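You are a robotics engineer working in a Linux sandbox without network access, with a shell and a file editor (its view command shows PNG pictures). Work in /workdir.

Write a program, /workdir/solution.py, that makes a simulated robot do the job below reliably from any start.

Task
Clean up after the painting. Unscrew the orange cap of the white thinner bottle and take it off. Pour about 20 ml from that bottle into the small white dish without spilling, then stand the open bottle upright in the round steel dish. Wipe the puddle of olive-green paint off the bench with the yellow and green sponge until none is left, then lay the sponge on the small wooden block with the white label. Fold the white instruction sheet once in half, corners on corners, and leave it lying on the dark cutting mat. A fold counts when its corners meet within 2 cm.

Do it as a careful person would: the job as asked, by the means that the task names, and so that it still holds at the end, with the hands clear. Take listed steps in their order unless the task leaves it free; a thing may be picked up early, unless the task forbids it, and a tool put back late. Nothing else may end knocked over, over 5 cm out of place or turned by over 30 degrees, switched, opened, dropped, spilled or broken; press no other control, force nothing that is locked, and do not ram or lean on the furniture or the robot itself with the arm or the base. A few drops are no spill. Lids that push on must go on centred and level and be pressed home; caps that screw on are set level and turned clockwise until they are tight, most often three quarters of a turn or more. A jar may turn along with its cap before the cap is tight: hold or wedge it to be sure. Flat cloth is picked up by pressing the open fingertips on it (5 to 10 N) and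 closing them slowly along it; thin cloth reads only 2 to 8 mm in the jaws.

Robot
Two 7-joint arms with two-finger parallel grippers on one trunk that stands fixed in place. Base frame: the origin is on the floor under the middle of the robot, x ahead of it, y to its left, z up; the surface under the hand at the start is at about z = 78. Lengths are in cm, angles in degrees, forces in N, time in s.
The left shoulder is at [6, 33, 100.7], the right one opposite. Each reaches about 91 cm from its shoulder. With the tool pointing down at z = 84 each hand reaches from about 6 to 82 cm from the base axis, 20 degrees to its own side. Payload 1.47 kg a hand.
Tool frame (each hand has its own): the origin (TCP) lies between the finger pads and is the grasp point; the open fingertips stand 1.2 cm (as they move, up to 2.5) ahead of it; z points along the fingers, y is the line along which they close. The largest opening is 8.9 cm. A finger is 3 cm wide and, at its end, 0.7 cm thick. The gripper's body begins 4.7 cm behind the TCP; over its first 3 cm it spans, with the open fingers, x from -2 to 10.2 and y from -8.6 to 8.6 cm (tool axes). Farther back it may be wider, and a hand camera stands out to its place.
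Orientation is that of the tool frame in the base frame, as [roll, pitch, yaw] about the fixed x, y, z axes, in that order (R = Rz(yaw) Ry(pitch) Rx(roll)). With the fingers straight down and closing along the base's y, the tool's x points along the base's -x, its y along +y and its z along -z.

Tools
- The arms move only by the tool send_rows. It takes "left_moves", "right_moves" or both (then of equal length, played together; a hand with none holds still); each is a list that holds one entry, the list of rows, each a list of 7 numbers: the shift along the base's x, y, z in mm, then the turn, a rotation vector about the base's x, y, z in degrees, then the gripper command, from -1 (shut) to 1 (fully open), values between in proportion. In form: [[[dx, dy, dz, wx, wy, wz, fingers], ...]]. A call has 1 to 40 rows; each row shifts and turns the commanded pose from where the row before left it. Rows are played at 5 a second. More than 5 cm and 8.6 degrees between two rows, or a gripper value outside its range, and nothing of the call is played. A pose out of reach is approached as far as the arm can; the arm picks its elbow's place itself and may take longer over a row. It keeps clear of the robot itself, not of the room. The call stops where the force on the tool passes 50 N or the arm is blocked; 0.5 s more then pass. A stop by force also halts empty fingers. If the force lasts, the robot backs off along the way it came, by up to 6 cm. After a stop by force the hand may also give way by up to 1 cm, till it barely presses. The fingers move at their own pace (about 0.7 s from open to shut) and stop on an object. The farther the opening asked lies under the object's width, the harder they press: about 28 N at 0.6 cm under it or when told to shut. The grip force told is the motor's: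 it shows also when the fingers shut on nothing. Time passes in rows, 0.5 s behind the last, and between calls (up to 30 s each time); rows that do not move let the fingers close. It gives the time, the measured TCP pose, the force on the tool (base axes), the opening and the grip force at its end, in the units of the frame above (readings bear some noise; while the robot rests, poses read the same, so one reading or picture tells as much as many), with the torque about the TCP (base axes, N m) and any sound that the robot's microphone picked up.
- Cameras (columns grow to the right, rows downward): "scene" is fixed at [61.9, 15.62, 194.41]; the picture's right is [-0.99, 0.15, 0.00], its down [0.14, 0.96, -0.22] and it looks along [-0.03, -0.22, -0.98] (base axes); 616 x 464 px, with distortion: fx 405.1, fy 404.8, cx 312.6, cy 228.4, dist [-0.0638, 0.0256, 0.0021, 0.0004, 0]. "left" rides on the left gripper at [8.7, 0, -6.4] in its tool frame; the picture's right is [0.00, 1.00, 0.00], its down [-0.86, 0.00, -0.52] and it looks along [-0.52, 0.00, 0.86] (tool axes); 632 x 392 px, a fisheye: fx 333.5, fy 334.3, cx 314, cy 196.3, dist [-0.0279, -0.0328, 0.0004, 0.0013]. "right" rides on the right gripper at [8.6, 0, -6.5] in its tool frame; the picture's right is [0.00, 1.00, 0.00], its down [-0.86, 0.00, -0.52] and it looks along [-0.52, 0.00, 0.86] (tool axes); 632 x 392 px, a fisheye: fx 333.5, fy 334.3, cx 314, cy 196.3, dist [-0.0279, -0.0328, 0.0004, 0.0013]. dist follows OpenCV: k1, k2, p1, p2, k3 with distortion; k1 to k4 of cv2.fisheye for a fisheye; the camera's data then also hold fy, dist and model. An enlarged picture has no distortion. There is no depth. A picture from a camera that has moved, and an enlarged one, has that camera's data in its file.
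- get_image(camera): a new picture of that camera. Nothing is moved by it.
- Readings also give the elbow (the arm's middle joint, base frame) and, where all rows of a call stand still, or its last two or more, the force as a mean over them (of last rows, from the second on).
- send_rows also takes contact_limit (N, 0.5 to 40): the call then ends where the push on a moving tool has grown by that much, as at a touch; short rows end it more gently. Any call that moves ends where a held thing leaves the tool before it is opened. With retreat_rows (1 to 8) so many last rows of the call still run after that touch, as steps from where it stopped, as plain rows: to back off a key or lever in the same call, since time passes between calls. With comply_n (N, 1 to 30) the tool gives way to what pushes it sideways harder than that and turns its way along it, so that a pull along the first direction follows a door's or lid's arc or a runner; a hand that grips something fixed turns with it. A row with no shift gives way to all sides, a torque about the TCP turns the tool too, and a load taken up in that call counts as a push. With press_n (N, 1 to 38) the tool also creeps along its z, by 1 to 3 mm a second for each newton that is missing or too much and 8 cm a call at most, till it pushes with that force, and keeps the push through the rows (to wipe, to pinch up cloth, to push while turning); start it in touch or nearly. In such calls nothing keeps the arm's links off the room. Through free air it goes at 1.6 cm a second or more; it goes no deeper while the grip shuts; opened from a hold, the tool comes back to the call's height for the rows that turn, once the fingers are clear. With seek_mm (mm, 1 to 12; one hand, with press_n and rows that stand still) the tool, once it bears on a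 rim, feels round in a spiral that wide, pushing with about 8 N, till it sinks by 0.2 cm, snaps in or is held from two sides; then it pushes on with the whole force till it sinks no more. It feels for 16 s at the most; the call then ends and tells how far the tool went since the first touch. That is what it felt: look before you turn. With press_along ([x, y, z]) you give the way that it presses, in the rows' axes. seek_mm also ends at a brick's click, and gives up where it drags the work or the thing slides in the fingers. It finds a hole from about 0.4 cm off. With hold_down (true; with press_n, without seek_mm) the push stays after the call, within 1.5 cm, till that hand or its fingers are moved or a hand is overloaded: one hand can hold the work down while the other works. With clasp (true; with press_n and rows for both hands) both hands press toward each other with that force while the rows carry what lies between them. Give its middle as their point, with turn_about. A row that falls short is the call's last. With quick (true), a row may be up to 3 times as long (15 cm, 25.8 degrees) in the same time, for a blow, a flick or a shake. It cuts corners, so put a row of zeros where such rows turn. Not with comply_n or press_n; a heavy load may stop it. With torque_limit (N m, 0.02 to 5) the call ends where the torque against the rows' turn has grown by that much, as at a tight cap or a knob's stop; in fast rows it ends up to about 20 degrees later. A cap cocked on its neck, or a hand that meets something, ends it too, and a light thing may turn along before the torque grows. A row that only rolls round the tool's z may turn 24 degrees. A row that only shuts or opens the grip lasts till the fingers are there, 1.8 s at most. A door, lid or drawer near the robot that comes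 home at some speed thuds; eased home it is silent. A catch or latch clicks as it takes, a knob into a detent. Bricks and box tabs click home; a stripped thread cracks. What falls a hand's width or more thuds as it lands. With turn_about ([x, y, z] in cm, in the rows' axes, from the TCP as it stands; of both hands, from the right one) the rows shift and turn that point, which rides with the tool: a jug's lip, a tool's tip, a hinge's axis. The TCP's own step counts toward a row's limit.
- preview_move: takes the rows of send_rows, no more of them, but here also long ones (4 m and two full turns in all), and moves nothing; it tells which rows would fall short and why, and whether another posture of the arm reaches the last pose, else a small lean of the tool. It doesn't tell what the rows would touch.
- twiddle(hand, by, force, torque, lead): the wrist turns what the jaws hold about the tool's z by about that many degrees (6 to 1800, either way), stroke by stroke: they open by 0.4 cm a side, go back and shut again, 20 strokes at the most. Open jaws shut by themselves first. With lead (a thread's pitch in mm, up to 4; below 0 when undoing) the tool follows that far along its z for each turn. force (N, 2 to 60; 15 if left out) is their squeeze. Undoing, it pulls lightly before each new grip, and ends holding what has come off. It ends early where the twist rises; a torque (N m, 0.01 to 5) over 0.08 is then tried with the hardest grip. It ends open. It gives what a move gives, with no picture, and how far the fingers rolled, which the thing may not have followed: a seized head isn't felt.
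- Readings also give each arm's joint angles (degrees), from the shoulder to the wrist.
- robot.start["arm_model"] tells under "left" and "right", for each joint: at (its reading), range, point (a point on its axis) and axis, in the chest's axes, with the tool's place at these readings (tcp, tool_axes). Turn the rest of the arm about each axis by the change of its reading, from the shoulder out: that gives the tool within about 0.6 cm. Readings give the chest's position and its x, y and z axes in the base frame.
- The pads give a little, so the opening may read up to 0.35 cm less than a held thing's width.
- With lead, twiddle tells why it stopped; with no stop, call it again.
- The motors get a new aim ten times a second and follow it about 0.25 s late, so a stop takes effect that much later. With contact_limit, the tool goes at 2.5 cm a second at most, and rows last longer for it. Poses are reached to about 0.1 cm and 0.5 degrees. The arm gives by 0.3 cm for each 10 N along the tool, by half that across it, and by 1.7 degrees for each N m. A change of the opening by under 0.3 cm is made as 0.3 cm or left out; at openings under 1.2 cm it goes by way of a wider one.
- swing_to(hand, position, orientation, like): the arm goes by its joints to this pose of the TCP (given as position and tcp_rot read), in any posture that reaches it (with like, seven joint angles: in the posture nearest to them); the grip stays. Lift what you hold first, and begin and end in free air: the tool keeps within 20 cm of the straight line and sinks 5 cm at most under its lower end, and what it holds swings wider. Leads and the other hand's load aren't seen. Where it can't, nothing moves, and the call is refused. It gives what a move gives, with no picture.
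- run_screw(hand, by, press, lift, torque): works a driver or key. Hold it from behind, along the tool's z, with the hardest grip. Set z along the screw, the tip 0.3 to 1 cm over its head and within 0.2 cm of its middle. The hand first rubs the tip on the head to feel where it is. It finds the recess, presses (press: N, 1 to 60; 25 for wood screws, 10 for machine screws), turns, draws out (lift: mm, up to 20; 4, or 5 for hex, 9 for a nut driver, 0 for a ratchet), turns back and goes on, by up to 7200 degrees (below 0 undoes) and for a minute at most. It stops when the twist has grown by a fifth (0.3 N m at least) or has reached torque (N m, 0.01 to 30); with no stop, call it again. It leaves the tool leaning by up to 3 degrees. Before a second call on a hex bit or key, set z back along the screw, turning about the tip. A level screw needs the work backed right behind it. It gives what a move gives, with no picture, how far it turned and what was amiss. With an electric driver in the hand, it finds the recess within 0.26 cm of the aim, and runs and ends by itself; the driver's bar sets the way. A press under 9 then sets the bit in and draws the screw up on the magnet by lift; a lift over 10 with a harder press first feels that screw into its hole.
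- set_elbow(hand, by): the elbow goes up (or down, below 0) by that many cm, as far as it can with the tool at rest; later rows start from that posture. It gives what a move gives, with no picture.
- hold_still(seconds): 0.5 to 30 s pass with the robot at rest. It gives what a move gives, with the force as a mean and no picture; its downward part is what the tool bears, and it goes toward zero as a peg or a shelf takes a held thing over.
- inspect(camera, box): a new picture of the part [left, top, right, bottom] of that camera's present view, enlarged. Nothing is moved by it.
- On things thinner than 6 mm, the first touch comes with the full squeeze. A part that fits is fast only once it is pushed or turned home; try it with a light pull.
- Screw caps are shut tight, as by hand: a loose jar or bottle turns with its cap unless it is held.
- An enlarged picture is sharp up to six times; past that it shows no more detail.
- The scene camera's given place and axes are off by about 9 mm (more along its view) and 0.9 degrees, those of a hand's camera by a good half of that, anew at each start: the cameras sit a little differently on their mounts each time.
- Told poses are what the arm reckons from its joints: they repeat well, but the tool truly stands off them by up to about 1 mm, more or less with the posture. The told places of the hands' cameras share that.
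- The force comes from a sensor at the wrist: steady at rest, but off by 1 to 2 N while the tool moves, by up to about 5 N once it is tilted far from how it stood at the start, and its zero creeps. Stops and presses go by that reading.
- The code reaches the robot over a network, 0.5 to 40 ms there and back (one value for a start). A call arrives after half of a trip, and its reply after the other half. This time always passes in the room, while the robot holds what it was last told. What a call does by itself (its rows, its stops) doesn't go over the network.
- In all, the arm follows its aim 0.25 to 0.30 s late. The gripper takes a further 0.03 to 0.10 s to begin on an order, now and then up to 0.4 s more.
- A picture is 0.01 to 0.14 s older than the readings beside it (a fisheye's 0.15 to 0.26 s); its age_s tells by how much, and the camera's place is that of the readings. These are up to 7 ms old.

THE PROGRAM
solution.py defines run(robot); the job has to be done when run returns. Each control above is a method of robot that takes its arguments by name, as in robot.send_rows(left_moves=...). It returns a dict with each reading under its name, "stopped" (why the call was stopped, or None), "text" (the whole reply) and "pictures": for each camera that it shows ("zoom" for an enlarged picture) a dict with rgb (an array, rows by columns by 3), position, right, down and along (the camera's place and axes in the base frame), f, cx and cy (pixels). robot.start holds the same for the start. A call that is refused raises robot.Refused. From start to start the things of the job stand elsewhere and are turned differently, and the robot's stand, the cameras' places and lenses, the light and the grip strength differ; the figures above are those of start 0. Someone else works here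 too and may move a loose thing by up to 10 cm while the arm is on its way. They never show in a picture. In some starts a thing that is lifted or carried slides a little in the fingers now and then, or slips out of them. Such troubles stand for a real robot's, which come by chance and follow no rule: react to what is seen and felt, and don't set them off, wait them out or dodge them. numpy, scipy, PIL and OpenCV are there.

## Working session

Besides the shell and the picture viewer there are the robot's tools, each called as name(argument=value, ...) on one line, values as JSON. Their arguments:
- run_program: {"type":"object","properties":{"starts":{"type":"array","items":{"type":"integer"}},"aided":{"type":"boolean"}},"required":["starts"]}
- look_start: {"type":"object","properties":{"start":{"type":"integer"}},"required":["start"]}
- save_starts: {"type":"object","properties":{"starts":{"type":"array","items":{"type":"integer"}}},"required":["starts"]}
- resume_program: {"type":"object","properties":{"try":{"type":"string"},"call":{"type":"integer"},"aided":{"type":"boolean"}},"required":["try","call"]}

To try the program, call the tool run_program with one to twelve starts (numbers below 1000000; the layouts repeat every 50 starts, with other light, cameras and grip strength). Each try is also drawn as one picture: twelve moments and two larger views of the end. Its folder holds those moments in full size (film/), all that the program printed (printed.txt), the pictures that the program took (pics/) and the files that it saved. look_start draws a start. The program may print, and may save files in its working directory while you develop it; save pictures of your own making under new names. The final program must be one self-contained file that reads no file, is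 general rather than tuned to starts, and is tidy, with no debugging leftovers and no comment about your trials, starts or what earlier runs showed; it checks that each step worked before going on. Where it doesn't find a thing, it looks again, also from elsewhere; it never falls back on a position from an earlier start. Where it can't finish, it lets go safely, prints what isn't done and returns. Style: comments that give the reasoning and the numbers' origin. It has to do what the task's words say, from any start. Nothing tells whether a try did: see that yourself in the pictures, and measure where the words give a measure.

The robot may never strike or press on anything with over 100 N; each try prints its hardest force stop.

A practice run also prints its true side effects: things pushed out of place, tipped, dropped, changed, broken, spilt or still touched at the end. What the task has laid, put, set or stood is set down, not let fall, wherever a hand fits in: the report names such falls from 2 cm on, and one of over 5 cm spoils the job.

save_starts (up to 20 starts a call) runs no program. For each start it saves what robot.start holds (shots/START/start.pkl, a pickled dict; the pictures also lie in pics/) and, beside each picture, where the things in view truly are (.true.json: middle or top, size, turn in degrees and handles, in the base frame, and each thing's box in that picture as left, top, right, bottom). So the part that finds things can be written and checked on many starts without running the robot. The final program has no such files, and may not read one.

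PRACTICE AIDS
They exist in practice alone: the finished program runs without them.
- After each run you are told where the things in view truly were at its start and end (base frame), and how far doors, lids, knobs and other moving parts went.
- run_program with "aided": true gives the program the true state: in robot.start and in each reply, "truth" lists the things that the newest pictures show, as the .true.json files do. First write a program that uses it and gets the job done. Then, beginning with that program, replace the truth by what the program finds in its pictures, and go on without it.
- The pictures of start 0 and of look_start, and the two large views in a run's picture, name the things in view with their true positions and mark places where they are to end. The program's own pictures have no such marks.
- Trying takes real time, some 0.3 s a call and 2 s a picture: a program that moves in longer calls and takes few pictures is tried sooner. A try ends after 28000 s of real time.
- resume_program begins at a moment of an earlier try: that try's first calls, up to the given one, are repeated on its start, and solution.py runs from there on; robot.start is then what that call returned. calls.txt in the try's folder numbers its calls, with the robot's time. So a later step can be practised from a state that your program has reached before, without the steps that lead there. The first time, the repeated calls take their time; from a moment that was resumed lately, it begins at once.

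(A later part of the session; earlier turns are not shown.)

run_program(starts=[5003,5010,4014,4015,4018,2020,2025,2028,7030,3031,3032,6034], aided=true)

```text
start 5003: the program ran to its end; ended at 690 s after 334 calls; force stops 0; side effects: none; picture: runs/040_start5003/film.png
truly, at the start (base frame, cm): thinner bottle middle [42.1, -16.5, 83.8], turned 103.0 degrees; white mixing dish middle [32.4, -26.8, 79.1], turned 88.0 degrees; dish top [40.2, 48.5, 79.4], turned 20.0 degrees; sponge middle [44.1, 17.4, 79.6]; wooden display base middle [35.6, -43.0, 78.9], turned -57.0 degrees; instruction sheet middle [65.7, 2.5, 78.3], its own corners [[50.2, 11.8, 78.0], [51.7, -8.9, 78.0], [81.1, -6.8, 78.3], [79.6, 13.9, 78.4]], 100% lying open; cutting mat top [75.3, 3.8, 78.3], turned -90.0 degrees; thinner cap middle [42.1, -16.5, 89.2], turned 103.0 degrees; timer dial middle [57.5, -33.5, 82.8], turned to 0.0 degrees (shut 0.0, open 355.0); kitchen timer middle [57.5, -33.5, 79.7], turned -90.0 degrees; black computer mouse middle [63.0, -21.9, 80.1], turned -87.0 degrees; curved black tubing middle [65.0, 18.8, 78.4]; right mouse button middle [65.6, -23.5, 81.0], turned to -0.0 degrees (shut 0.0, open 2.0); left mouse button middle [65.3, -20.0, 81.0], turned to -0.0 degrees (shut 0.0, open 2.0); narrow sprue middle [69.8, 25.7, 78.7], turned -90.0 degrees; black rubber tyre middle [78.7, 17.2, 79.0]
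truly, at the end (base frame, cm): thinner bottle middle [40.1, 48.5, 85.2], turned 20.0 degrees; white mixing dish middle [32.4, -26.8, 79.1], turned 88.0 degrees; dish top [40.2, 48.5, 79.4], turned 20.0 degrees; sponge middle [35.5, -43.0, 81.3]; wooden display base middle [35.6, -43.0, 78.9], turned -57.0 degrees; instruction sheet middle [72.0, 0.3, 78.7], its own corners [[78.3, 11.2, 78.6], [80.0, -9.5, 78.6], [80.0, -9.5, 78.3], [78.3, 11.2, 78.4]], 51% lying open; cutting mat top [75.3, 3.8, 78.3], turned -90.0 degrees; steel parts dish middle [40.2, 48.5, 80.1], turned 20.0 degrees; thinner cap middle [39.8, 35.4, 78.7], turned -71.0 degrees; timer dial middle [57.5, -33.5, 82.8], turned to 0.0 degrees (shut 0.0, open 355.0); wooden stirrer middle [55.7, 60.5, 78.1], turned -88.0 degrees; tweezer leg middle [53.7, -65.9, 78.4], turned to -0.0 degrees (shut 0.0, open 6.0); steel tweezers middle [54.3, -66.7, 78.4], turned -90.0 degrees; pencil middle [60.0, -57.5, 78.4], turned -2.0 degrees; yellow paint brush middle [59.2, 59.0, 78.2], turned -96.0 degrees; kitchen timer middle [57.5, -33.5, 79.7], turned -90.0 degrees
truly, parts that move: timer dial turns from 0 (shut) to 355 (open) degrees: 0 at the start, 0 to 0 on the way, 0 at the end; right mouse button turns from 0 (shut) to 2 (open) degrees: -0 at the start, -0 to -0 on the way, -0 at the end; left mouse button turns from 0 (shut) to 2 (open) degrees: -0 at the start, -0 to -0 on the way, -0 at the end; nipper handle turns from 0 (shut) to 18 (open) degrees: -0 at the start, -0 to -0 on the way, -0 at the end; lamp head turns from -25 (shut) to 45 (open) degrees: 0 at the start, 0 to 0 on the way, 0 at the end; scroll wheel turns from 0 (shut) to 360 (open) degrees: 0 at the start, 0 to 0 on the way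, 0 at the end; tweezer leg turns from 0 (shut) to 6 (open) degrees: -0 at the start, -0 to -0 on the way, -0 at the end
The job is done. real 2640

start 5010: the program ran to its end; ended at 600 s after 308 calls; force stops 0; side effects: sponge was dropped, not set down; sponge was let fall 7 cm into its place; picture: runs/040_start5010/film.png
truly, at the start (base frame, cm): thinner bottle middle [33.5, -42.2, 83.8], turned 99.0 degrees; white mixing dish middle [35.0, -9.0, 79.1], turned -1.0 degrees; dish top [37.8, 38.1, 79.4], turned 27.0 degrees; sponge middle [35.6, 10.5, 79.6]; wooden display base middle [32.8, -29.8, 78.9], turned 142.0 degrees; instruction sheet middle [65.7, -2.5, 78.3], its own corners [[50.2, 6.8, 78.0], [51.7, -13.9, 78.0], [81.1, -11.8, 78.3], [79.6, 8.9, 78.4]], 100% lying open; cutting mat top [75.3, -1.2, 78.3], turned -90.0 degrees; thinner cap middle [33.5, -42.2, 89.2], turned 99.0 degrees; narrow sprue middle [69.8, 20.7, 78.7], turned -90.0 degrees; tweezer leg middle [53.7, -70.9, 78.4], turned to -0.0 degrees (shut 0.0, open 6.0); steel tweezers middle [54.3, -71.7, 78.4], turned -90.0 degrees; steel parts dish middle [37.8, 38.1, 80.1], turned 27.0 degrees; black rubber tyre middle [78.7, 12.2, 79.0]; pencil middle [60.0, -62.5, 78.4], turned -2.0 degrees
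truly, at the end (base frame, cm): thinner bottle middle [37.7, 38.1, 85.2], turned 58.0 degrees; white mixing dish middle [35.0, -9.0, 79.1], turned -1.0 degrees; dish top [37.8, 38.1, 79.4], turned 27.0 degrees; sponge middle [32.8, -30.1, 81.3]; wooden display base middle [32.8, -29.8, 78.9], turned 142.0 degrees; instruction sheet middle [72.9, -4.6, 78.6], its own corners [[79.1, 6.2, 78.4], [80.8, -14.4, 79.0], [81.0, -14.3, 78.3], [79.2, 6.4, 78.3]], 52% lying open; cutting mat top [75.3, -1.2, 78.3], turned -90.0 degrees; thinner cap middle [41.2, 53.6, 78.7], turned 154.0 degrees; steel parts dish middle [37.8, 38.1, 80.1], turned 27.0 degrees; timer dial middle [57.5, -38.5, 82.8], turned to 0.0 degrees (shut 0.0, open 355.0); wooden stirrer middle [55.7, 55.5, 78.1], turned -88.0 degrees; kitchen timer middle [57.5, -38.5, 79.7], turned -90.0 degrees; yellow paint brush middle [59.2, 54.0, 78.2], turned -96.0 degrees; pencil middle [60.0, -62.5, 78.4], turned -2.0 degrees; tweezer leg middle [53.7, -70.9, 78.4], turned to -0.0 degrees (shut 0.0, open 6.0); steel tweezers middle [54.3, -71.7, 78.4], turned -90.0 degrees
truly, parts that move: tweezer leg turns from 0 (shut) to 6 (open) degrees: -0 at the start, -0 to -0 on the way, -0 at the end; timer dial turns from 0 (shut) to 355 (open) degrees: 0 at the start, 0 to 0 on the way, 0 at the end; left mouse button turns from 0 (shut) to 2 (open) degrees: -0 at the start, -0 to -0 on the way, -0 at the end; right mouse button turns from 0 (shut) to 2 (open) degrees: -0 at the start, -0 to -0 on the way, -0 at the end; scroll wheel turns from 0 (shut) to 360 (open) degrees: 0 at the start, 0 to 0 on the way, 0 at the end; nipper handle turns from 0 (shut) to 18 (open) degrees: -0 at the start, -0 to -0 on the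 way, -0 at the end; lamp head turns from -25 (shut) to 45 (open) degrees: 0 at the start, 0 to 0 on the way, 0 at the end
The job is done. real 2248

start 4014: the program ran to its end; ended at 615 s after 341 calls; force stops 0; side effects: sponge was dropped, not set down; thinner/cap was dropped, not set down; picture: runs/040_start4014/film.png
truly, at the start (base frame, cm): thinner bottle middle [35.9, -47.4, 83.8], turned -171.0 degrees; white mixing dish middle [31.5, -13.2, 79.1], turned -75.0 degrees; dish top [39.0, 38.8, 79.4], turned -84.0 degrees; sponge middle [48.9, 17.9, 79.6]; wooden display base middle [29.1, -32.0, 78.9], turned -141.0 degrees; instruction sheet middle [65.7, -2.5, 78.3], its own corners [[50.2, 6.8, 78.0], [51.7, -13.9, 78.0], [81.1, -11.8, 78.3], [79.6, 8.9, 78.4]], 100% lying open; cutting mat top [75.3, -1.2, 78.3], turned -90.0 degrees; thinner cap middle [35.9, -47.4, 89.2], turned -171.0 degrees; timer dial middle [57.5, -38.5, 82.8], turned to 0.0 degrees (shut 0.0, open 355.0); kitchen timer middle [57.5, -38.5, 79.7], turned -90.0 degrees; black computer mouse middle [63.0, -26.9, 80.1], turned -87.0 degrees; right mouse button middle [65.6, -28.5, 81.0], turned to -0.0 degrees (shut 0.0, open 2.0); left mouse button middle [65.3, -25.0, 81.0], turned to -0.0 degrees (shut 0.0, open 2.0); narrow sprue middle [69.8, 20.7, 78.7], turned -90.0 degrees
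truly, at the end (base frame, cm): thinner bottle middle [38.8, 38.7, 85.2], turned -177.0 degrees; white mixing dish middle [31.5, -13.2, 79.1], turned -75.0 degrees; dish top [39.0, 38.8, 79.4], turned -84.0 degrees; sponge middle [28.9, -31.1, 81.3]; wooden display base middle [29.0, -31.2, 78.9], turned -141.0 degrees; instruction sheet middle [72.1, -3.8, 78.6], its own corners [[78.7, 6.9, 78.5], [79.7, -13.9, 78.4], [79.9, -13.8, 78.3], [78.7, 7.0, 78.4]], 52% lying open; cutting mat top [75.3, -1.2, 78.3], turned -90.0 degrees; steel parts dish middle [39.0, 38.8, 80.1], turned -84.0 degrees; thinner cap middle [50.7, 49.0, 78.7], turned -141.0 degrees; timer dial middle [57.5, -38.5, 82.8], turned to 0.0 degrees (shut 0.0, open 355.0); wooden stirrer middle [55.7, 55.5, 78.1], turned -88.0 degrees; kitchen timer middle [57.5, -38.5, 79.7], turned -90.0 degrees; yellow paint brush middle [59.2, 54.0, 78.2], turned -96.0 degrees; pencil middle [60.0, -62.5, 78.4], turned -2.0 degrees; tweezer leg middle [53.7, -70.9, 78.4], turned to -0.0 degrees (shut 0.0, open 6.0); steel tweezers middle [54.3, -71.7, 78.4], turned -90.0 degrees
truly, parts that move: timer dial turns from 0 (shut) to 355 (open) degrees: 0 at the start, 0 to 0 on the way, 0 at the end; right mouse button turns from 0 (shut) to 2 (open) degrees: -0 at the start, -0 to -0 on the way, -0 at the end; left mouse button turns from 0 (shut) to 2 (open) degrees: -0 at the start, -0 to -0 on the way, -0 at the end; lamp head turns from -25 (shut) to 45 (open) degrees: 0 at the start, 0 to 0 on the way, 0 at the end; scroll wheel turns from 0 (shut) to 360 (open) degrees: 0 at the start, 0 to 0 on the way, 0 at the end; tweezer leg turns from 0 (shut) to 6 (open) degrees: -0 at the start, -0 to -0 on the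 way, -0 at the end; nipper handle turns from 0 (shut) to 18 (open) degrees: -0 at the start, -0 to -0 on the way, -0 at the end
The job is done. real 2274

start 4015: the program ran to its end; ended at 506 s after 258 calls; force stops 0; side effects: thinner was dropped, not set down; picture: runs/040_start4015/film.png
truly, at the start (base frame, cm): thinner bottle middle [47.0, -34.1, 83.8], turned -37.0 degrees; white mixing dish middle [32.2, -14.9, 79.1], turned -79.0 degrees; dish top [35.1, 36.5, 79.4], turned -103.0 degrees; sponge middle [30.9, 15.4, 79.6]; wooden display base middle [35.1, -28.8, 78.9], turned -2.0 degrees; instruction sheet middle [65.7, -2.5, 78.3], its own corners [[50.2, 6.8, 78.0], [51.7, -13.9, 78.0], [81.1, -11.8, 78.3], [79.6, 8.9, 78.4]], 100% lying open; cutting mat top [75.3, -1.2, 78.3], turned -90.0 degrees; thinner cap middle [47.0, -34.1, 89.2], turned -37.0 degrees; timer dial middle [57.5, -38.5, 82.8], turned to 0.0 degrees (shut 0.0, open 355.0); kitchen timer middle [57.5, -38.5, 79.7], turned -90.0 degrees; black computer mouse middle [63.0, -26.9, 80.1], turned -87.0 degrees; left mouse button middle [65.3, -25.0, 81.0], turned to -0.0 degrees (shut 0.0, open 2.0); right mouse button middle [65.6, -28.5, 81.0], turned to -0.0 degrees (shut 0.0, open 2.0); steel parts dish middle [35.1, 36.5, 80.1], turned -103.0 degrees
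truly, at the end (base frame, cm): thinner bottle middle [33.6, -52.8, 83.8], turned -45.0 degrees; white mixing dish middle [32.2, -14.9, 79.1], turned -79.0 degrees; dish top [35.1, 36.5, 79.4], turned -103.0 degrees; sponge middle [36.0, -27.3, 81.2]; wooden display base middle [36.3, -28.7, 78.9], turned 0.0 degrees; instruction sheet middle [71.8, -4.7, 78.5], its own corners [[78.1, 6.3, 78.4], [79.7, -14.5, 78.4], [79.9, -14.5, 78.3], [78.3, 6.2, 78.3]], 52% lying open; cutting mat top [75.3, -1.2, 78.3], turned -90.0 degrees; thinner cap middle [33.6, -52.8, 89.2], turned -45.0 degrees; steel parts dish middle [35.1, 36.5, 80.1], turned -103.0 degrees; timer dial middle [57.5, -38.5, 82.8], turned to 0.0 degrees (shut 0.0, open 355.0); wooden stirrer middle [55.7, 55.5, 78.1], turned -88.0 degrees; kitchen timer middle [57.5, -38.5, 79.7], turned -90.0 degrees; yellow paint brush middle [59.2, 54.0, 78.2], turned -96.0 degrees; pencil middle [60.0, -62.5, 78.4], turned -2.0 degrees; tweezer leg middle [53.7, -70.9, 78.4], turned to -0.0 degrees (shut 0.0, open 6.0); steel tweezers middle [54.3, -71.7, 78.4], turned -90.0 degrees
truly, parts that move: timer dial turns from 0 (shut) to 355 (open) degrees: 0 at the start, 0 to 0 on the way, 0 at the end; left mouse button turns from 0 (shut) to 2 (open) degrees: -0 at the start, -0 to -0 on the way, -0 at the end; right mouse button turns from 0 (shut) to 2 (open) degrees: -0 at the start, -0 to -0 on the way, -0 at the end; lamp head turns from -25 (shut) to 45 (open) degrees: 0 at the start, 0 to 0 on the way, 0 at the end; scroll wheel turns from 0 (shut) to 360 (open) degrees: 0 at the start, 0 to 0 on the way, 0 at the end; tweezer leg turns from 0 (shut) to 6 (open) degrees: -0 at the start, -0 to -0 on the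 way, -0 at the end; nipper handle turns from 0 (shut) to 18 (open) degrees: -0 at the start, -0 to -0 on the way, -0 at the end
Not done: opening the bottle, and so pouring and standing it in the steel dish (the right hand can't get to [ 41. -17.  89.]); clearing the hands (it slipped out of the right hand) real 2074

start 4018: the program ran to its end; ended at 707 s after 376 calls; force stops 0; side effects: sponge was dropped, not set down; thinner/cap was dropped, not set down; picture: runs/040_start4018/film.png
truly, at the start (base frame, cm): thinner bottle middle [36.2, -8.7, 83.8], turned -162.0 degrees; white mixing dish middle [26.8, -1.4, 79.1], turned -44.0 degrees; dish top [33.4, 20.3, 79.4], turned 164.0 degrees; sponge middle [31.5, 37.7, 79.6]; wooden display base middle [43.2, -37.8, 78.9], turned 113.0 degrees; instruction sheet middle [65.7, 2.5, 78.3], its own corners [[50.2, 11.8, 78.0], [51.7, -8.9, 78.0], [81.1, -6.8, 78.3], [79.6, 13.9, 78.4]], 100% lying open; cutting mat top [75.3, 3.8, 78.3], turned -90.0 degrees; thinner cap middle [36.2, -8.7, 89.2], turned -162.0 degrees; steel parts dish middle [33.4, 20.3, 80.1], turned 164.0 degrees; timer dial middle [57.5, -33.5, 82.8], turned to 0.0 degrees (shut 0.0, open 355.0); kitchen timer middle [57.5, -33.5, 79.7], turned -90.0 degrees; black computer mouse middle [63.0, -21.9, 80.1], turned -87.0 degrees; left mouse button middle [65.3, -20.0, 81.0], turned to -0.0 degrees (shut 0.0, open 2.0); right mouse button middle [65.6, -23.5, 81.0], turned to -0.0 degrees (shut 0.0, open 2.0); narrow sprue middle [69.8, 25.7, 78.7], turned -90.0 degrees; lamp head middle [74.0, 46.8, 117.3], turned to 0.0 degrees (shut -25.0, open 45.0)
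truly, at the end (base frame, cm): thinner bottle middle [33.3, 20.5, 85.2], turned 63.0 degrees; white mixing dish middle [26.8, -1.4, 79.1], turned -44.0 degrees; dish top [33.4, 20.3, 79.4], turned 164.0 degrees; sponge middle [43.8, -37.5, 81.3]; wooden display base middle [43.0, -36.7, 78.9], turned 113.0 degrees; instruction sheet middle [71.4, 0.7, 78.5], its own corners [[78.5, 11.1, 78.4], [78.6, -9.7, 78.4], [78.6, -9.7, 78.3], [78.7, 11.1, 78.3]], 51% lying open; cutting mat top [75.3, 3.8, 78.3], turned -90.0 degrees; thinner cap middle [43.0, 46.0, 78.7], turned -36.0 degrees; timer dial middle [57.5, -33.5, 82.8], turned to 0.0 degrees (shut 0.0, open 355.0); wooden stirrer middle [55.7, 60.5, 78.1], turned -88.0 degrees; tweezer leg middle [53.7, -65.9, 78.4], turned to -0.0 degrees (shut 0.0, open 6.0); steel tweezers middle [54.3, -66.7, 78.4], turned -90.0 degrees; pencil middle [60.0, -57.5, 78.4], turned -2.0 degrees; yellow paint brush middle [59.2, 59.0, 78.2], turned -96.0 degrees; kitchen timer middle [57.5, -33.5, 79.7], turned -90.0 degrees; lamp head middle [74.0, 46.8, 117.3], turned to 0.0 degrees (shut -25.0, open 45.0)
truly, parts that move: timer dial turns from 0 (shut) to 355 (open) degrees: 0 at the start, 0 to 0 on the way, 0 at the end; left mouse button turns from 0 (shut) to 2 (open) degrees: -0 at the start, -0 to -0 on the way, -0 at the end; right mouse button turns from 0 (shut) to 2 (open) degrees: -0 at the start, -0 to -0 on the way, -0 at the end; lamp head turns from -25 (shut) to 45 (open) degrees: 0 at the start, 0 to 0 on the way, 0 at the end; scroll wheel turns from 0 (shut) to 360 (open) degrees: 0 at the start, 0 to 0 on the way, 0 at the end; tweezer leg turns from 0 (shut) to 6 (open) degrees: -0 at the start, -0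 to -0 on the way, -0 at the end; nipper handle turns from 0 (shut) to 18 (open) degrees: -0 at the start, -0 to -0 on the way, -0 at the end
The job is done. real 2493

start 2020: the program ran to its end; ended at 551 s after 292 calls; force stops 0; side effects: none; picture: runs/040_start2020/film.png
truly, at the start (base frame, cm): thinner bottle middle [26.7, -17.4, 83.8], turned -39.0 degrees; white mixing dish middle [26.4, 4.2, 79.1], turned -12.0 degrees; dish top [31.5, 45.0, 79.4], turned -66.0 degrees; sponge middle [28.8, 19.9, 79.6]; wooden display base middle [37.8, -35.7, 78.9], turned -86.0 degrees; instruction sheet middle [65.7, 7.5, 78.3], its own corners [[50.2, 16.8, 78.0], [51.7, -3.9, 78.0], [81.1, -1.8, 78.3], [79.7, 18.9, 78.4]], 100% lying open; cutting mat top [75.3, 8.8, 78.3], turned -90.0 degrees; thinner cap middle [26.7, -17.4, 89.2], turned -39.0 degrees; timer dial middle [57.5, -28.5, 82.8], turned to 0.0 degrees (shut 0.0, open 355.0); kitchen timer middle [57.5, -28.5, 79.7], turned -90.0 degrees; black computer mouse middle [63.0, -16.9, 80.1], turned -87.0 degrees; left mouse button middle [65.3, -15.0, 81.0], turned to -0.0 degrees (shut 0.0, open 2.0); right mouse button middle [65.6, -18.5, 81.0], turned to -0.0 degrees (shut 0.0, open 2.0); steel parts dish middle [31.5, 45.0, 80.1], turned -66.0 degrees
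truly, at the end (base frame, cm): thinner bottle middle [31.3, 45.2, 85.2], turned -125.0 degrees; white mixing dish middle [26.4, 4.2, 79.1], turned -12.0 degrees; sponge middle [54.9, -43.7, 79.6]; wooden display base middle [37.8, -35.7, 78.9], turned -86.0 degrees; instruction sheet middle [71.8, 5.5, 78.7], its own corners [[77.9, 16.5, 78.6], [79.8, -4.2, 78.4], [79.9, -4.3, 78.3], [78.1, 16.4, 78.3]], 52% lying open; cutting mat top [75.3, 8.8, 78.3], turned -90.0 degrees; steel parts dish middle [31.5, 45.0, 80.1], turned -66.0 degrees; thinner cap middle [45.0, 45.8, 78.7], turned -136.0 degrees; tweezer leg middle [53.7, -60.9, 78.4], turned to -0.0 degrees (shut 0.0, open 6.0); steel tweezers middle [54.3, -61.7, 78.4], turned -90.0 degrees; pencil middle [60.0, -52.5, 78.4], turned -2.0 degrees; wooden stirrer middle [55.7, 65.5, 78.1], turned -88.0 degrees; timer dial middle [57.5, -28.5, 82.8], turned to 0.0 degrees (shut 0.0, open 355.0); yellow paint brush middle [59.2, 64.0, 78.2], turned -96.0 degrees; kitchen timer middle [57.5, -28.5, 79.7], turned -90.0 degrees; blue paint brush middle [63.1, 66.5, 78.3], turned -85.0 degrees
truly, parts that move: timer dial turns from 0 (shut) to 355 (open) degrees: 0 at the start, 0 to 0 on the way, 0 at the end; left mouse button turns from 0 (shut) to 2 (open) degrees: -0 at the start, -0 to -0 on the way, -0 at the end; right mouse button turns from 0 (shut) to 2 (open) degrees: -0 at the start, -0 to -0 on the way, -0 at the end; scroll wheel turns from 0 (shut) to 360 (open) degrees: 0 at the start, 0 to 0 on the way, 0 at the end; tweezer leg turns from 0 (shut) to 6 (open) degrees: -0 at the start, -0 to -0 on the way, -0 at the end; nipper handle turns from 0 (shut) to 18 (open) degrees: -0 at the start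, -0 to -0 on the way, -0 at the end; turntable switch turns from 0 (shut) to 24 (open) degrees: -0 at the start, -0 to -0 on the way, -0 at the end
Not done: laying the sponge on the block (the block is no longer where it was) real 2124

start 2025: the program ran to its end; ended at 779 s after 410 calls; force stops 0; side effects: none; picture: runs/040_start2025/film.png
truly, at the start (base frame, cm): thinner bottle middle [43.3, -33.3, 83.8], turned 146.0 degrees; white mixing dish middle [28.0, 5.6, 79.1], turned -171.0 degrees; dish top [36.6, 36.2, 79.4], turned -136.0 degrees; sponge middle [39.6, 21.6, 79.6]; wooden display base middle [29.1, -27.9, 78.9], turned 92.0 degrees; instruction sheet middle [65.7, 2.5, 78.3], its own corners [[50.2, 11.8, 78.0], [51.7, -8.9, 78.0], [81.1, -6.8, 78.3], [79.6, 13.9, 78.4]], 100% lying open; cutting mat top [75.3, 3.8, 78.3], turned -90.0 degrees; thinner cap middle [43.3, -33.3, 89.2], turned 146.0 degrees; timer dial middle [57.5, -33.5, 82.8], turned to 0.0 degrees (shut 0.0, open 355.0); steel parts dish middle [36.6, 36.2, 80.1], turned -136.0 degrees; curved black tubing middle [65.0, 18.8, 78.4]; kitchen timer middle [57.5, -33.5, 79.7], turned -90.0 degrees; black computer mouse middle [63.0, -21.9, 80.1], turned -87.0 degrees; left mouse button middle [65.3, -20.0, 81.0], turned to -0.0 degrees (shut 0.0, open 2.0); right mouse button middle [65.6, -23.5, 81.0], turned to -0.0 degrees (shut 0.0, open 2.0); narrow sprue middle [69.8, 25.7, 78.7], turned -90.0 degrees
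truly, at the end (base frame, cm): thinner bottle middle [52.5, -49.5, 83.8], turned 124.0 degrees; white mixing dish middle [28.0, 5.6, 79.1], turned -171.0 degrees; dish top [36.6, 36.2, 79.4], turned -136.0 degrees; sponge middle [29.1, -27.9, 81.3]; wooden display base middle [29.1, -27.9, 78.9], turned 92.0 degrees; instruction sheet middle [71.8, 0.2, 78.6], its own corners [[78.2, 11.1, 78.5], [79.6, -9.6, 78.5], [79.8, -9.6, 78.3], [78.3, 11.1, 78.4]], 52% lying open; cutting mat top [75.3, 3.8, 78.3], turned -90.0 degrees; thinner cap middle [43.8, 51.6, 78.7], turned 96.0 degrees; steel parts dish middle [36.6, 36.2, 80.1], turned -136.0 degrees; timer dial middle [57.5, -33.5, 82.8], turned to 0.0 degrees (shut 0.0, open 355.0); wooden stirrer middle [55.7, 60.5, 78.1], turned -88.0 degrees; tweezer leg middle [53.7, -65.9, 78.4], turned to -0.0 degrees (shut 0.0, open 6.0); steel tweezers middle [54.3, -66.7, 78.4], turned -90.0 degrees; pencil middle [60.0, -57.5, 78.4], turned -2.0 degrees; yellow paint brush middle [59.2, 59.0, 78.2], turned -96.0 degrees; kitchen timer middle [57.5, -33.5, 79.7], turned -90.0 degrees
truly, parts that move: timer dial turns from 0 (shut) to 355 (open) degrees: 0 at the start, 0 to 0 on the way, 0 at the end; left mouse button turns from 0 (shut) to 2 (open) degrees: -0 at the start, -0 to -0 on the way, -0 at the end; right mouse button turns from 0 (shut) to 2 (open) degrees: -0 at the start, -0 to -0 on the way, -0 at the end; scroll wheel turns from 0 (shut) to 360 (open) degrees: 0 at the start, 0 to 0 on the way, 0 at the end; tweezer leg turns from 0 (shut) to 6 (open) degrees: -0 at the start, -0 to -0 on the way, -0 at the end; turntable switch turns from 0 (shut) to 24 (open) degrees: -0 at the start, -0 to -0 on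 the way, -0 at the end; nipper handle turns from 0 (shut) to 18 (open) degrees: -0 at the start, -0 to -0 on the way, -0 at the end
Not done: standing the bottle in the steel dish (the right hand can't get to [52. 11. 99.]) real 3351

start 2028: the program ran to its end; ended at 549 s after 295 calls; force stops 0; side effects: none; picture: runs/040_start2028/film.png
truly, at the start (base frame, cm): thinner bottle middle [39.9, -24.5, 83.8], turned -21.0 degrees; white mixing dish middle [39.2, -7.0, 79.1], turned 148.0 degrees; dish top [33.1, 36.4, 79.4], turned 53.0 degrees; sponge middle [36.4, 20.6, 79.6]; wooden display base middle [27.1, -37.8, 78.9], turned 86.0 degrees; instruction sheet middle [60.7, 2.5, 78.3], its own corners [[45.2, 11.8, 78.0], [46.7, -8.9, 78.0], [76.1, -6.8, 78.3], [74.6, 13.9, 78.4]], 100% lying open; cutting mat top [70.3, 3.8, 78.3], turned -90.0 degrees; thinner cap middle [39.9, -24.5, 89.2], turned -21.0 degrees; timer dial middle [52.5, -33.5, 82.8], turned to 0.0 degrees (shut 0.0, open 355.0); kitchen timer middle [52.5, -33.5, 79.7], turned -90.0 degrees; black computer mouse middle [58.0, -21.9, 80.1], turned -87.0 degrees; left mouse button middle [60.3, -20.0, 81.0], turned to -0.0 degrees (shut 0.0, open 2.0); right mouse button middle [60.6, -23.5, 81.0], turned to -0.0 degrees (shut 0.0, open 2.0)
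truly, at the end (base frame, cm): thinner bottle middle [32.9, 36.4, 85.2], turned -124.0 degrees; white mixing dish middle [39.2, -7.0, 79.1], turned 148.0 degrees; dish top [33.1, 36.4, 79.4], turned 53.0 degrees; sponge middle [27.0, -37.8, 81.3]; wooden display base middle [27.1, -37.8, 78.9], turned 86.0 degrees; instruction sheet middle [66.9, 0.3, 78.6], its own corners [[73.3, 11.1, 78.5], [74.7, -9.6, 78.4], [74.9, -9.5, 78.3], [73.3, 11.2, 78.4]], 52% lying open; cutting mat top [70.3, 3.8, 78.3], turned -90.0 degrees; thinner cap middle [44.0, 46.9, 78.7], turned -116.0 degrees; steel parts dish middle [33.1, 36.4, 80.1], turned 53.0 degrees; timer dial middle [52.5, -33.5, 82.8], turned to 0.0 degrees (shut 0.0, open 355.0); wooden stirrer middle [50.7, 60.5, 78.1], turned -88.0 degrees; lamp head middle [69.0, 46.8, 117.3], turned to 0.0 degrees (shut -25.0, open 45.0); tweezer leg middle [48.7, -65.9, 78.4], turned to -0.0 degrees (shut 0.0, open 6.0); pencil middle [55.0, -57.5, 78.4], turned -2.0 degrees; steel tweezers middle [49.3, -66.7, 78.4], turned -90.0 degrees; yellow paint brush middle [54.2, 59.1, 78.2], turned -96.0 degrees
truly, parts that move: timer dial turns from 0 (shut) to 355 (open) degrees: 0 at the start, 0 to 0 on the way, 0 at the end; left mouse button turns from 0 (shut) to 2 (open) degrees: -0 at the start, -0 to -0 on the way, -0 at the end; right mouse button turns from 0 (shut) to 2 (open) degrees: -0 at the start, -0 to -0 on the way, -0 at the end; lamp head turns from -25 (shut) to 45 (open) degrees: 0 at the start, 0 to 0 on the way, 0 at the end; scroll wheel turns from 0 (shut) to 360 (open) degrees: 0 at the start, 0 to 0 on the way, 0 at the end; tweezer leg turns from 0 (shut) to 6 (open) degrees: -0 at the start,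 -0 to -0 on the way, -0 at the end; nipper handle turns from 0 (shut) to 18 (open) degrees: -0 at the start, -0 to -0 on the way, -0 at the end
The job is done. real 2097

start 7030: the program ran to its end; ended at 450 s after 208 calls; force stops 0; side effects: none; picture: runs/040_start7030/film.png
truly, at the start (base frame, cm): thinner bottle middle [47.1, -37.5, 83.8], turned 133.0 degrees; white mixing dish middle [41.4, -11.1, 79.1], turned 176.0 degrees; dish top [37.6, 32.4, 79.4], turned 118.0 degrees; sponge middle [44.5, 13.7, 79.6]; wooden display base middle [28.8, -32.6, 78.9], turned 110.0 degrees; instruction sheet middle [65.7, -2.5, 78.3], its own corners [[50.2, 6.8, 78.0], [51.7, -13.9, 78.0], [81.1, -11.8, 78.3], [79.6, 8.9, 78.4]], 100% lying open; cutting mat top [75.3, -1.2, 78.3], turned -90.0 degrees; thinner cap middle [47.1, -37.5, 89.2], turned 133.0 degrees; timer dial middle [57.5, -38.5, 82.8], turned to 0.0 degrees (shut 0.0, open 355.0); kitchen timer middle [57.5, -38.5, 79.7], turned -90.0 degrees; black computer mouse middle [63.0, -26.9, 80.1], turned -87.0 degrees; right mouse button middle [65.6, -28.5, 81.0], turned to -0.0 degrees (shut 0.0, open 2.0); left mouse button middle [65.3, -25.0, 81.0], turned to -0.0 degrees (shut 0.0, open 2.0); steel parts dish middle [37.6, 32.4, 80.1], turned 118.0 degrees; curved black tubing middle [65.0, 13.8, 78.4]
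truly, at the end (base frame, cm): thinner bottle middle [49.8, -55.1, 83.8], turned 98.0 degrees; white mixing dish middle [41.4, -11.1, 79.1], turned 176.0 degrees; dish top [37.6, 32.4, 79.4], turned 118.0 degrees; sponge middle [28.8, -32.7, 81.3]; wooden display base middle [28.8, -32.6, 78.9], turned 110.0 degrees; instruction sheet middle [72.0, -4.4, 78.5], its own corners [[78.3, 6.6, 78.4], [80.0, -14.2, 78.4], [80.0, -14.1, 78.3], [78.3, 6.6, 78.3]], 51% lying open; cutting mat top [75.3, -1.2, 78.3], turned -90.0 degrees; thinner cap middle [49.8, -55.1, 89.5], turned 37.0 degrees; steel parts dish middle [37.6, 32.4, 80.1], turned 118.0 degrees; timer dial middle [57.5, -38.5, 82.8], turned to 0.0 degrees (shut 0.0, open 355.0); wooden stirrer middle [55.7, 55.5, 78.1], turned -88.0 degrees; kitchen timer middle [57.5, -38.5, 79.7], turned -90.0 degrees; yellow paint brush middle [59.2, 54.0, 78.2], turned -96.0 degrees; pencil middle [60.0, -62.5, 78.4], turned -2.0 degrees; tweezer leg middle [53.7, -70.9, 78.4], turned to -0.0 degrees (shut 0.0, open 6.0); steel tweezers middle [54.3, -71.7, 78.4], turned -90.0 degrees
truly, parts that move: timer dial turns from 0 (shut) to 355 (open) degrees: 0 at the start, 0 to 0 on the way, 0 at the end; right mouse button turns from 0 (shut) to 2 (open) degrees: -0 at the start, -0 to -0 on the way, -0 at the end; left mouse button turns from 0 (shut) to 2 (open) degrees: -0 at the start, -0 to -0 on the way, -0 at the end; lamp head turns from -25 (shut) to 45 (open) degrees: 0 at the start, 0 to 0 on the way, 0 at the end; scroll wheel turns from 0 (shut) to 360 (open) degrees: 0 at the start, 0 to 0 on the way, 0 at the end; tweezer leg turns from 0 (shut) to 6 (open) degrees: -0 at the start, -0 to -0 on the way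, -0 at the end; nipper handle turns from 0 (shut) to 18 (open) degrees: -0 at the start, -0 to -0 on the way, -0 at the end
Not done: opening the bottle, and so pouring and standing it in the steel dish (injected: the cap is stuck) real 1812

start 3031: the program ran to its end; ended at 560 s after 308 calls; force stops 0; side effects: none; picture: runs/040_start3031/film.png
truly, at the start (base frame, cm): thinner bottle middle [44.8, -22.9, 83.8], turned 98.0 degrees; white mixing dish middle [34.8, -14.0, 79.1], turned 21.0 degrees; dish top [43.5, 43.3, 79.4], turned 41.0 degrees; sponge middle [27.8, 34.4, 79.6]; wooden display base middle [33.7, -43.3, 78.9], turned 67.0 degrees; instruction sheet middle [65.7, -2.5, 78.3], its own corners [[50.2, 6.8, 78.0], [51.7, -13.9, 78.0], [81.1, -11.8, 78.3], [79.6, 8.9, 78.4]], 100% lying open; cutting mat top [75.3, -1.2, 78.3], turned -90.0 degrees; thinner cap middle [44.8, -22.9, 89.2], turned 98.0 degrees; narrow sprue middle [69.8, 20.7, 78.7], turned -90.0 degrees; steel parts dish middle [43.5, 43.3, 80.1], turned 41.0 degrees; timer dial middle [57.5, -38.5, 82.8], turned to 0.0 degrees (shut 0.0, open 355.0); black rubber tyre middle [78.6, 12.2, 79.0]; black computer mouse middle [63.0, -26.9, 80.1], turned -87.0 degrees; left mouse button middle [65.3, -25.0, 81.0], turned to -0.0 degrees (shut 0.0, open 2.0); kitchen timer middle [57.5, -38.5, 79.7], turned -90.0 degrees; lamp head middle [74.0, 41.8, 117.3], turned to 0.0 degrees (shut -25.0, open 45.0)
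truly, at the end (base frame, cm): thinner bottle middle [43.2, 43.3, 85.2], turned 12.0 degrees; white mixing dish middle [34.8, -14.0, 79.1], turned 21.0 degrees; dish top [43.5, 43.3, 79.4], turned 41.0 degrees; sponge middle [33.8, -43.5, 81.3]; wooden display base middle [33.7, -43.3, 78.9], turned 67.0 degrees; instruction sheet middle [71.9, -4.5, 78.7], its own corners [[78.1, 6.4, 78.6], [79.7, -14.3, 78.4], [79.8, -14.4, 78.3], [78.4, 6.3, 78.4]], 52% lying open; cutting mat top [75.3, -1.2, 78.3], turned -90.0 degrees; steel parts dish middle [43.5, 43.3, 80.1], turned 41.0 degrees; thinner cap middle [40.5, 30.0, 78.7], turned 1.0 degrees; timer dial middle [57.5, -38.5, 82.8], turned to 0.0 degrees (shut 0.0, open 355.0); wooden stirrer middle [55.7, 55.5, 78.1], turned -88.0 degrees; kitchen timer middle [57.5, -38.5, 79.7], turned -90.0 degrees; yellow paint brush middle [59.2, 54.1, 78.2], turned -96.0 degrees; pencil middle [60.0, -62.5, 78.4], turned -2.0 degrees; tweezer leg middle [53.7, -70.9, 78.4], turned to -0.0 degrees (shut 0.0, open 6.0); steel tweezers middle [54.3, -71.7, 78.4], turned -90.0 degrees
truly, parts that move: timer dial turns from 0 (shut) to 355 (open) degrees: 0 at the start, 0 to 0 on the way, 0 at the end; left mouse button turns from 0 (shut) to 2 (open) degrees: -0 at the start, -0 to -0 on the way, -0 at the end; lamp head turns from -25 (shut) to 45 (open) degrees: 0 at the start, 0 to 0 on the way, 0 at the end; right mouse button turns from 0 (shut) to 2 (open) degrees: -0 at the start, -0 to -0 on the way, -0 at the end; scroll wheel turns from 0 (shut) to 360 (open) degrees: 0 at the start, 0 to 0 on the way, 0 at the end; tweezer leg turns from 0 (shut) to 6 (open) degrees: -0 at the start, -0 to -0 on the way, -0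 at the end; nipper handle turns from 0 (shut) to 18 (open) degrees: -0 at the start, -0 to -0 on the way, -0 at the end
The job is done. real 2020

start 3032: the program ran to its end; ended at 568 s after 303 calls; force stops 0; side effects: none; picture: runs/040_start3032/film.png
truly, at the start (base frame, cm): thinner bottle middle [44.5, -38.6, 83.8], turned 132.0 degrees; white mixing dish middle [53.2, -34.6, 79.1], turned 104.0 degrees; dish top [42.3, 35.7, 79.4], turned -42.0 degrees; sponge middle [35.9, 12.5, 79.6]; wooden display base middle [35.5, -23.1, 78.9], turned -30.0 degrees; instruction sheet middle [70.7, -2.5, 78.3], its own corners [[55.2, 6.8, 78.0], [56.7, -13.9, 78.0], [86.1, -11.8, 78.3], [84.6, 8.9, 78.4]], 100% lying open; cutting mat top [80.3, -1.2, 78.3], turned -90.0 degrees; thinner cap middle [44.5, -38.6, 89.2], turned 132.0 degrees; steel parts dish middle [42.3, 35.7, 80.1], turned -42.0 degrees; narrow sprue middle [74.8, 20.7, 78.7], turned -90.0 degrees
truly, at the end (base frame, cm): thinner bottle middle [42.2, 35.6, 85.2], turned 76.0 degrees; white mixing dish middle [53.2, -34.6, 79.1], turned 104.0 degrees; dish top [42.3, 35.7, 79.4], turned -42.0 degrees; sponge middle [35.4, -23.1, 81.3]; wooden display base middle [35.5, -23.1, 78.9], turned -30.0 degrees; instruction sheet middle [74.9, -5.0, 78.6], its own corners [[81.2, 5.9, 78.6], [82.8, -14.9, 78.4], [82.9, -14.9, 78.3], [81.3, 5.9, 78.4]], 52% lying open; cutting mat top [80.3, -1.2, 78.3], turned -90.0 degrees; thinner cap middle [41.3, 52.5, 78.7], turned 95.0 degrees; steel parts dish middle [42.3, 35.7, 80.1], turned -42.0 degrees; timer dial middle [62.5, -38.5, 82.8], turned to 0.0 degrees (shut 0.0, open 355.0); wooden stirrer middle [60.7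, 55.5, 78.1], turned -88.0 degrees; kitchen timer middle [62.5, -38.5, 79.7], turned -90.0 degrees; yellow paint brush middle [64.2, 54.0, 78.2], turned -96.0 degrees; tweezer leg middle [58.7, -70.9, 78.4], turned to -0.0 degrees (shut 0.0, open 6.0); steel tweezers middle [59.3, -71.7, 78.4], turned -90.0 degrees; pencil middle [65.0, -62.5, 78.4], turned -2.0 degrees
truly, parts that move: timer dial turns from 0 (shut) to 355 (open) degrees: 0 at the start, 0 to 0 on the way, 0 at the end; lamp head turns from -25 (shut) to 45 (open) degrees: 0 at the start, 0 to 0 on the way, 0 at the end; left mouse button turns from 0 (shut) to 2 (open) degrees: -0 at the start, -0 to -0 on the way, -0 at the end; right mouse button turns from 0 (shut) to 2 (open) degrees: -0 at the start, -0 to -0 on the way, -0 at the end; scroll wheel turns from 0 (shut) to 360 (open) degrees: 0 at the start, 0 to 0 on the way, 0 at the end; tweezer leg turns from 0 (shut) to 6 (open) degrees: -0 at the start, -0 to -0 on the way, -0 at the end; nipper handle turns from 0 (shut) to 18 (open) degrees: -0 at the start, -0 to -0 on the way, -0 at the end
The job is done. real 2227

start 6034: the program ran to its end; ended at 365 s after 190 calls; force stops 0; side effects: none; picture: runs/040_start6034/film.png
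truly, at the start (base frame, cm): thinner bottle middle [35.6, -38.9, 83.8], turned -121.0 degrees; white mixing dish middle [40.0, -9.9, 79.1], turned -90.0 degrees; dish top [43.6, 32.2, 79.4], turned -89.0 degrees; sponge middle [23.7, 20.2, 79.6]; wooden display base middle [24.3, -7.0, 78.9], turned 89.0 degrees; instruction sheet middle [60.7, 2.5, 78.3], its own corners [[45.2, 11.8, 78.0], [46.7, -8.9, 78.0], [76.1, -6.8, 78.3], [74.6, 13.9, 78.4]], 100% lying open; cutting mat top [70.3, 3.8, 78.3], turned -90.0 degrees; thinner cap middle [35.6, -38.9, 89.2], turned -121.0 degrees; timer dial middle [52.5, -33.5, 82.8], turned to 0.0 degrees (shut 0.0, open 355.0); kitchen timer middle [52.5, -33.5, 79.7], turned -90.0 degrees; steel parts dish middle [43.6, 32.2, 80.1], turned -89.0 degrees; black computer mouse middle [58.0, -21.9, 80.1], turned -87.0 degrees; right mouse button middle [60.6, -23.5, 81.0], turned to -0.0 degrees (shut 0.0, open 2.0); left mouse button middle [60.3, -20.0, 81.0], turned to -0.0 degrees (shut 0.0, open 2.0); narrow sprue middle [64.8, 25.7, 78.7], turned -90.0 degrees
truly, at the end (base frame, cm): thinner bottle middle [53.9, -48.7, 83.8], turned -58.0 degrees; white mixing dish middle [40.0, -9.9, 79.1], turned -90.0 degrees; dish top [43.6, 32.2, 79.4], turned -89.0 degrees; sponge middle [24.1, -7.4, 81.3]; wooden display base middle [24.4, -7.3, 78.9], turned 87.0 degrees; instruction sheet middle [67.1, 0.3, 78.7], its own corners [[73.2, 11.3, 78.5], [75.0, -9.4, 78.4], [75.2, -9.4, 78.3], [73.3, 11.4, 78.4]], 52% lying open; cutting mat top [70.3, 3.8, 78.3], turned -90.0 degrees; thinner cap middle [53.9, -48.7, 89.2], turned -58.0 degrees; steel parts dish middle [43.6, 32.2, 80.1], turned -89.0 degrees; timer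 dial middle [52.5, -33.5, 82.8], turned to 0.0 degrees (shut 0.0, open 355.0); wooden stirrer middle [50.7, 60.5, 78.1], turned -88.0 degrees; lamp head middle [69.0, 46.8, 117.3], turned to 0.0 degrees (shut -25.0, open 45.0); tweezer leg middle [48.7, -65.9, 78.4], turned to -0.0 degrees (shut 0.0, open 6.0); pencil middle [55.0, -57.5, 78.4], turned -2.0 degrees; steel tweezers middle [49.3, -66.7, 78.4], turned -90.0 degrees; yellow paint brush middle [54.2, 59.0, 78.2], turned -96.0 degrees
truly, parts that move: timer dial turns from 0 (shut) to 355 (open) degrees: 0 at the start, 0 to 0 on the way, 0 at the end; right mouse button turns from 0 (shut) to 2 (open) degrees: -0 at the start, -0 to -0 on the way, -0 at the end; left mouse button turns from 0 (shut) to 2 (open) degrees: -0 at the start, -0 to -0 on the way, -0 at the end; lamp head turns from -25 (shut) to 45 (open) degrees: 0 at the start, 0 to 0 on the way, 0 at the end; scroll wheel turns from 0 (shut) to 360 (open) degrees: 0 at the start, 0 to 0 on the way, 0 at the end; tweezer leg turns from 0 (shut) to 6 (open) degrees: -0 at the start, -0 to -0 on the way, -0 at the end; nipper handle turns from 0 (shut) to 18 (open) degrees: -0 at the start, -0 to -0 on the way, -0 at the end; turntable switch turns from 0 (shut) to 24 (open) degrees: -0 at the start, -0 to -0 on the way, -0 at the end
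Not done: opening the bottle, and so pouring and standing it in the steel dish (the cap can't be set down) real 1635
```

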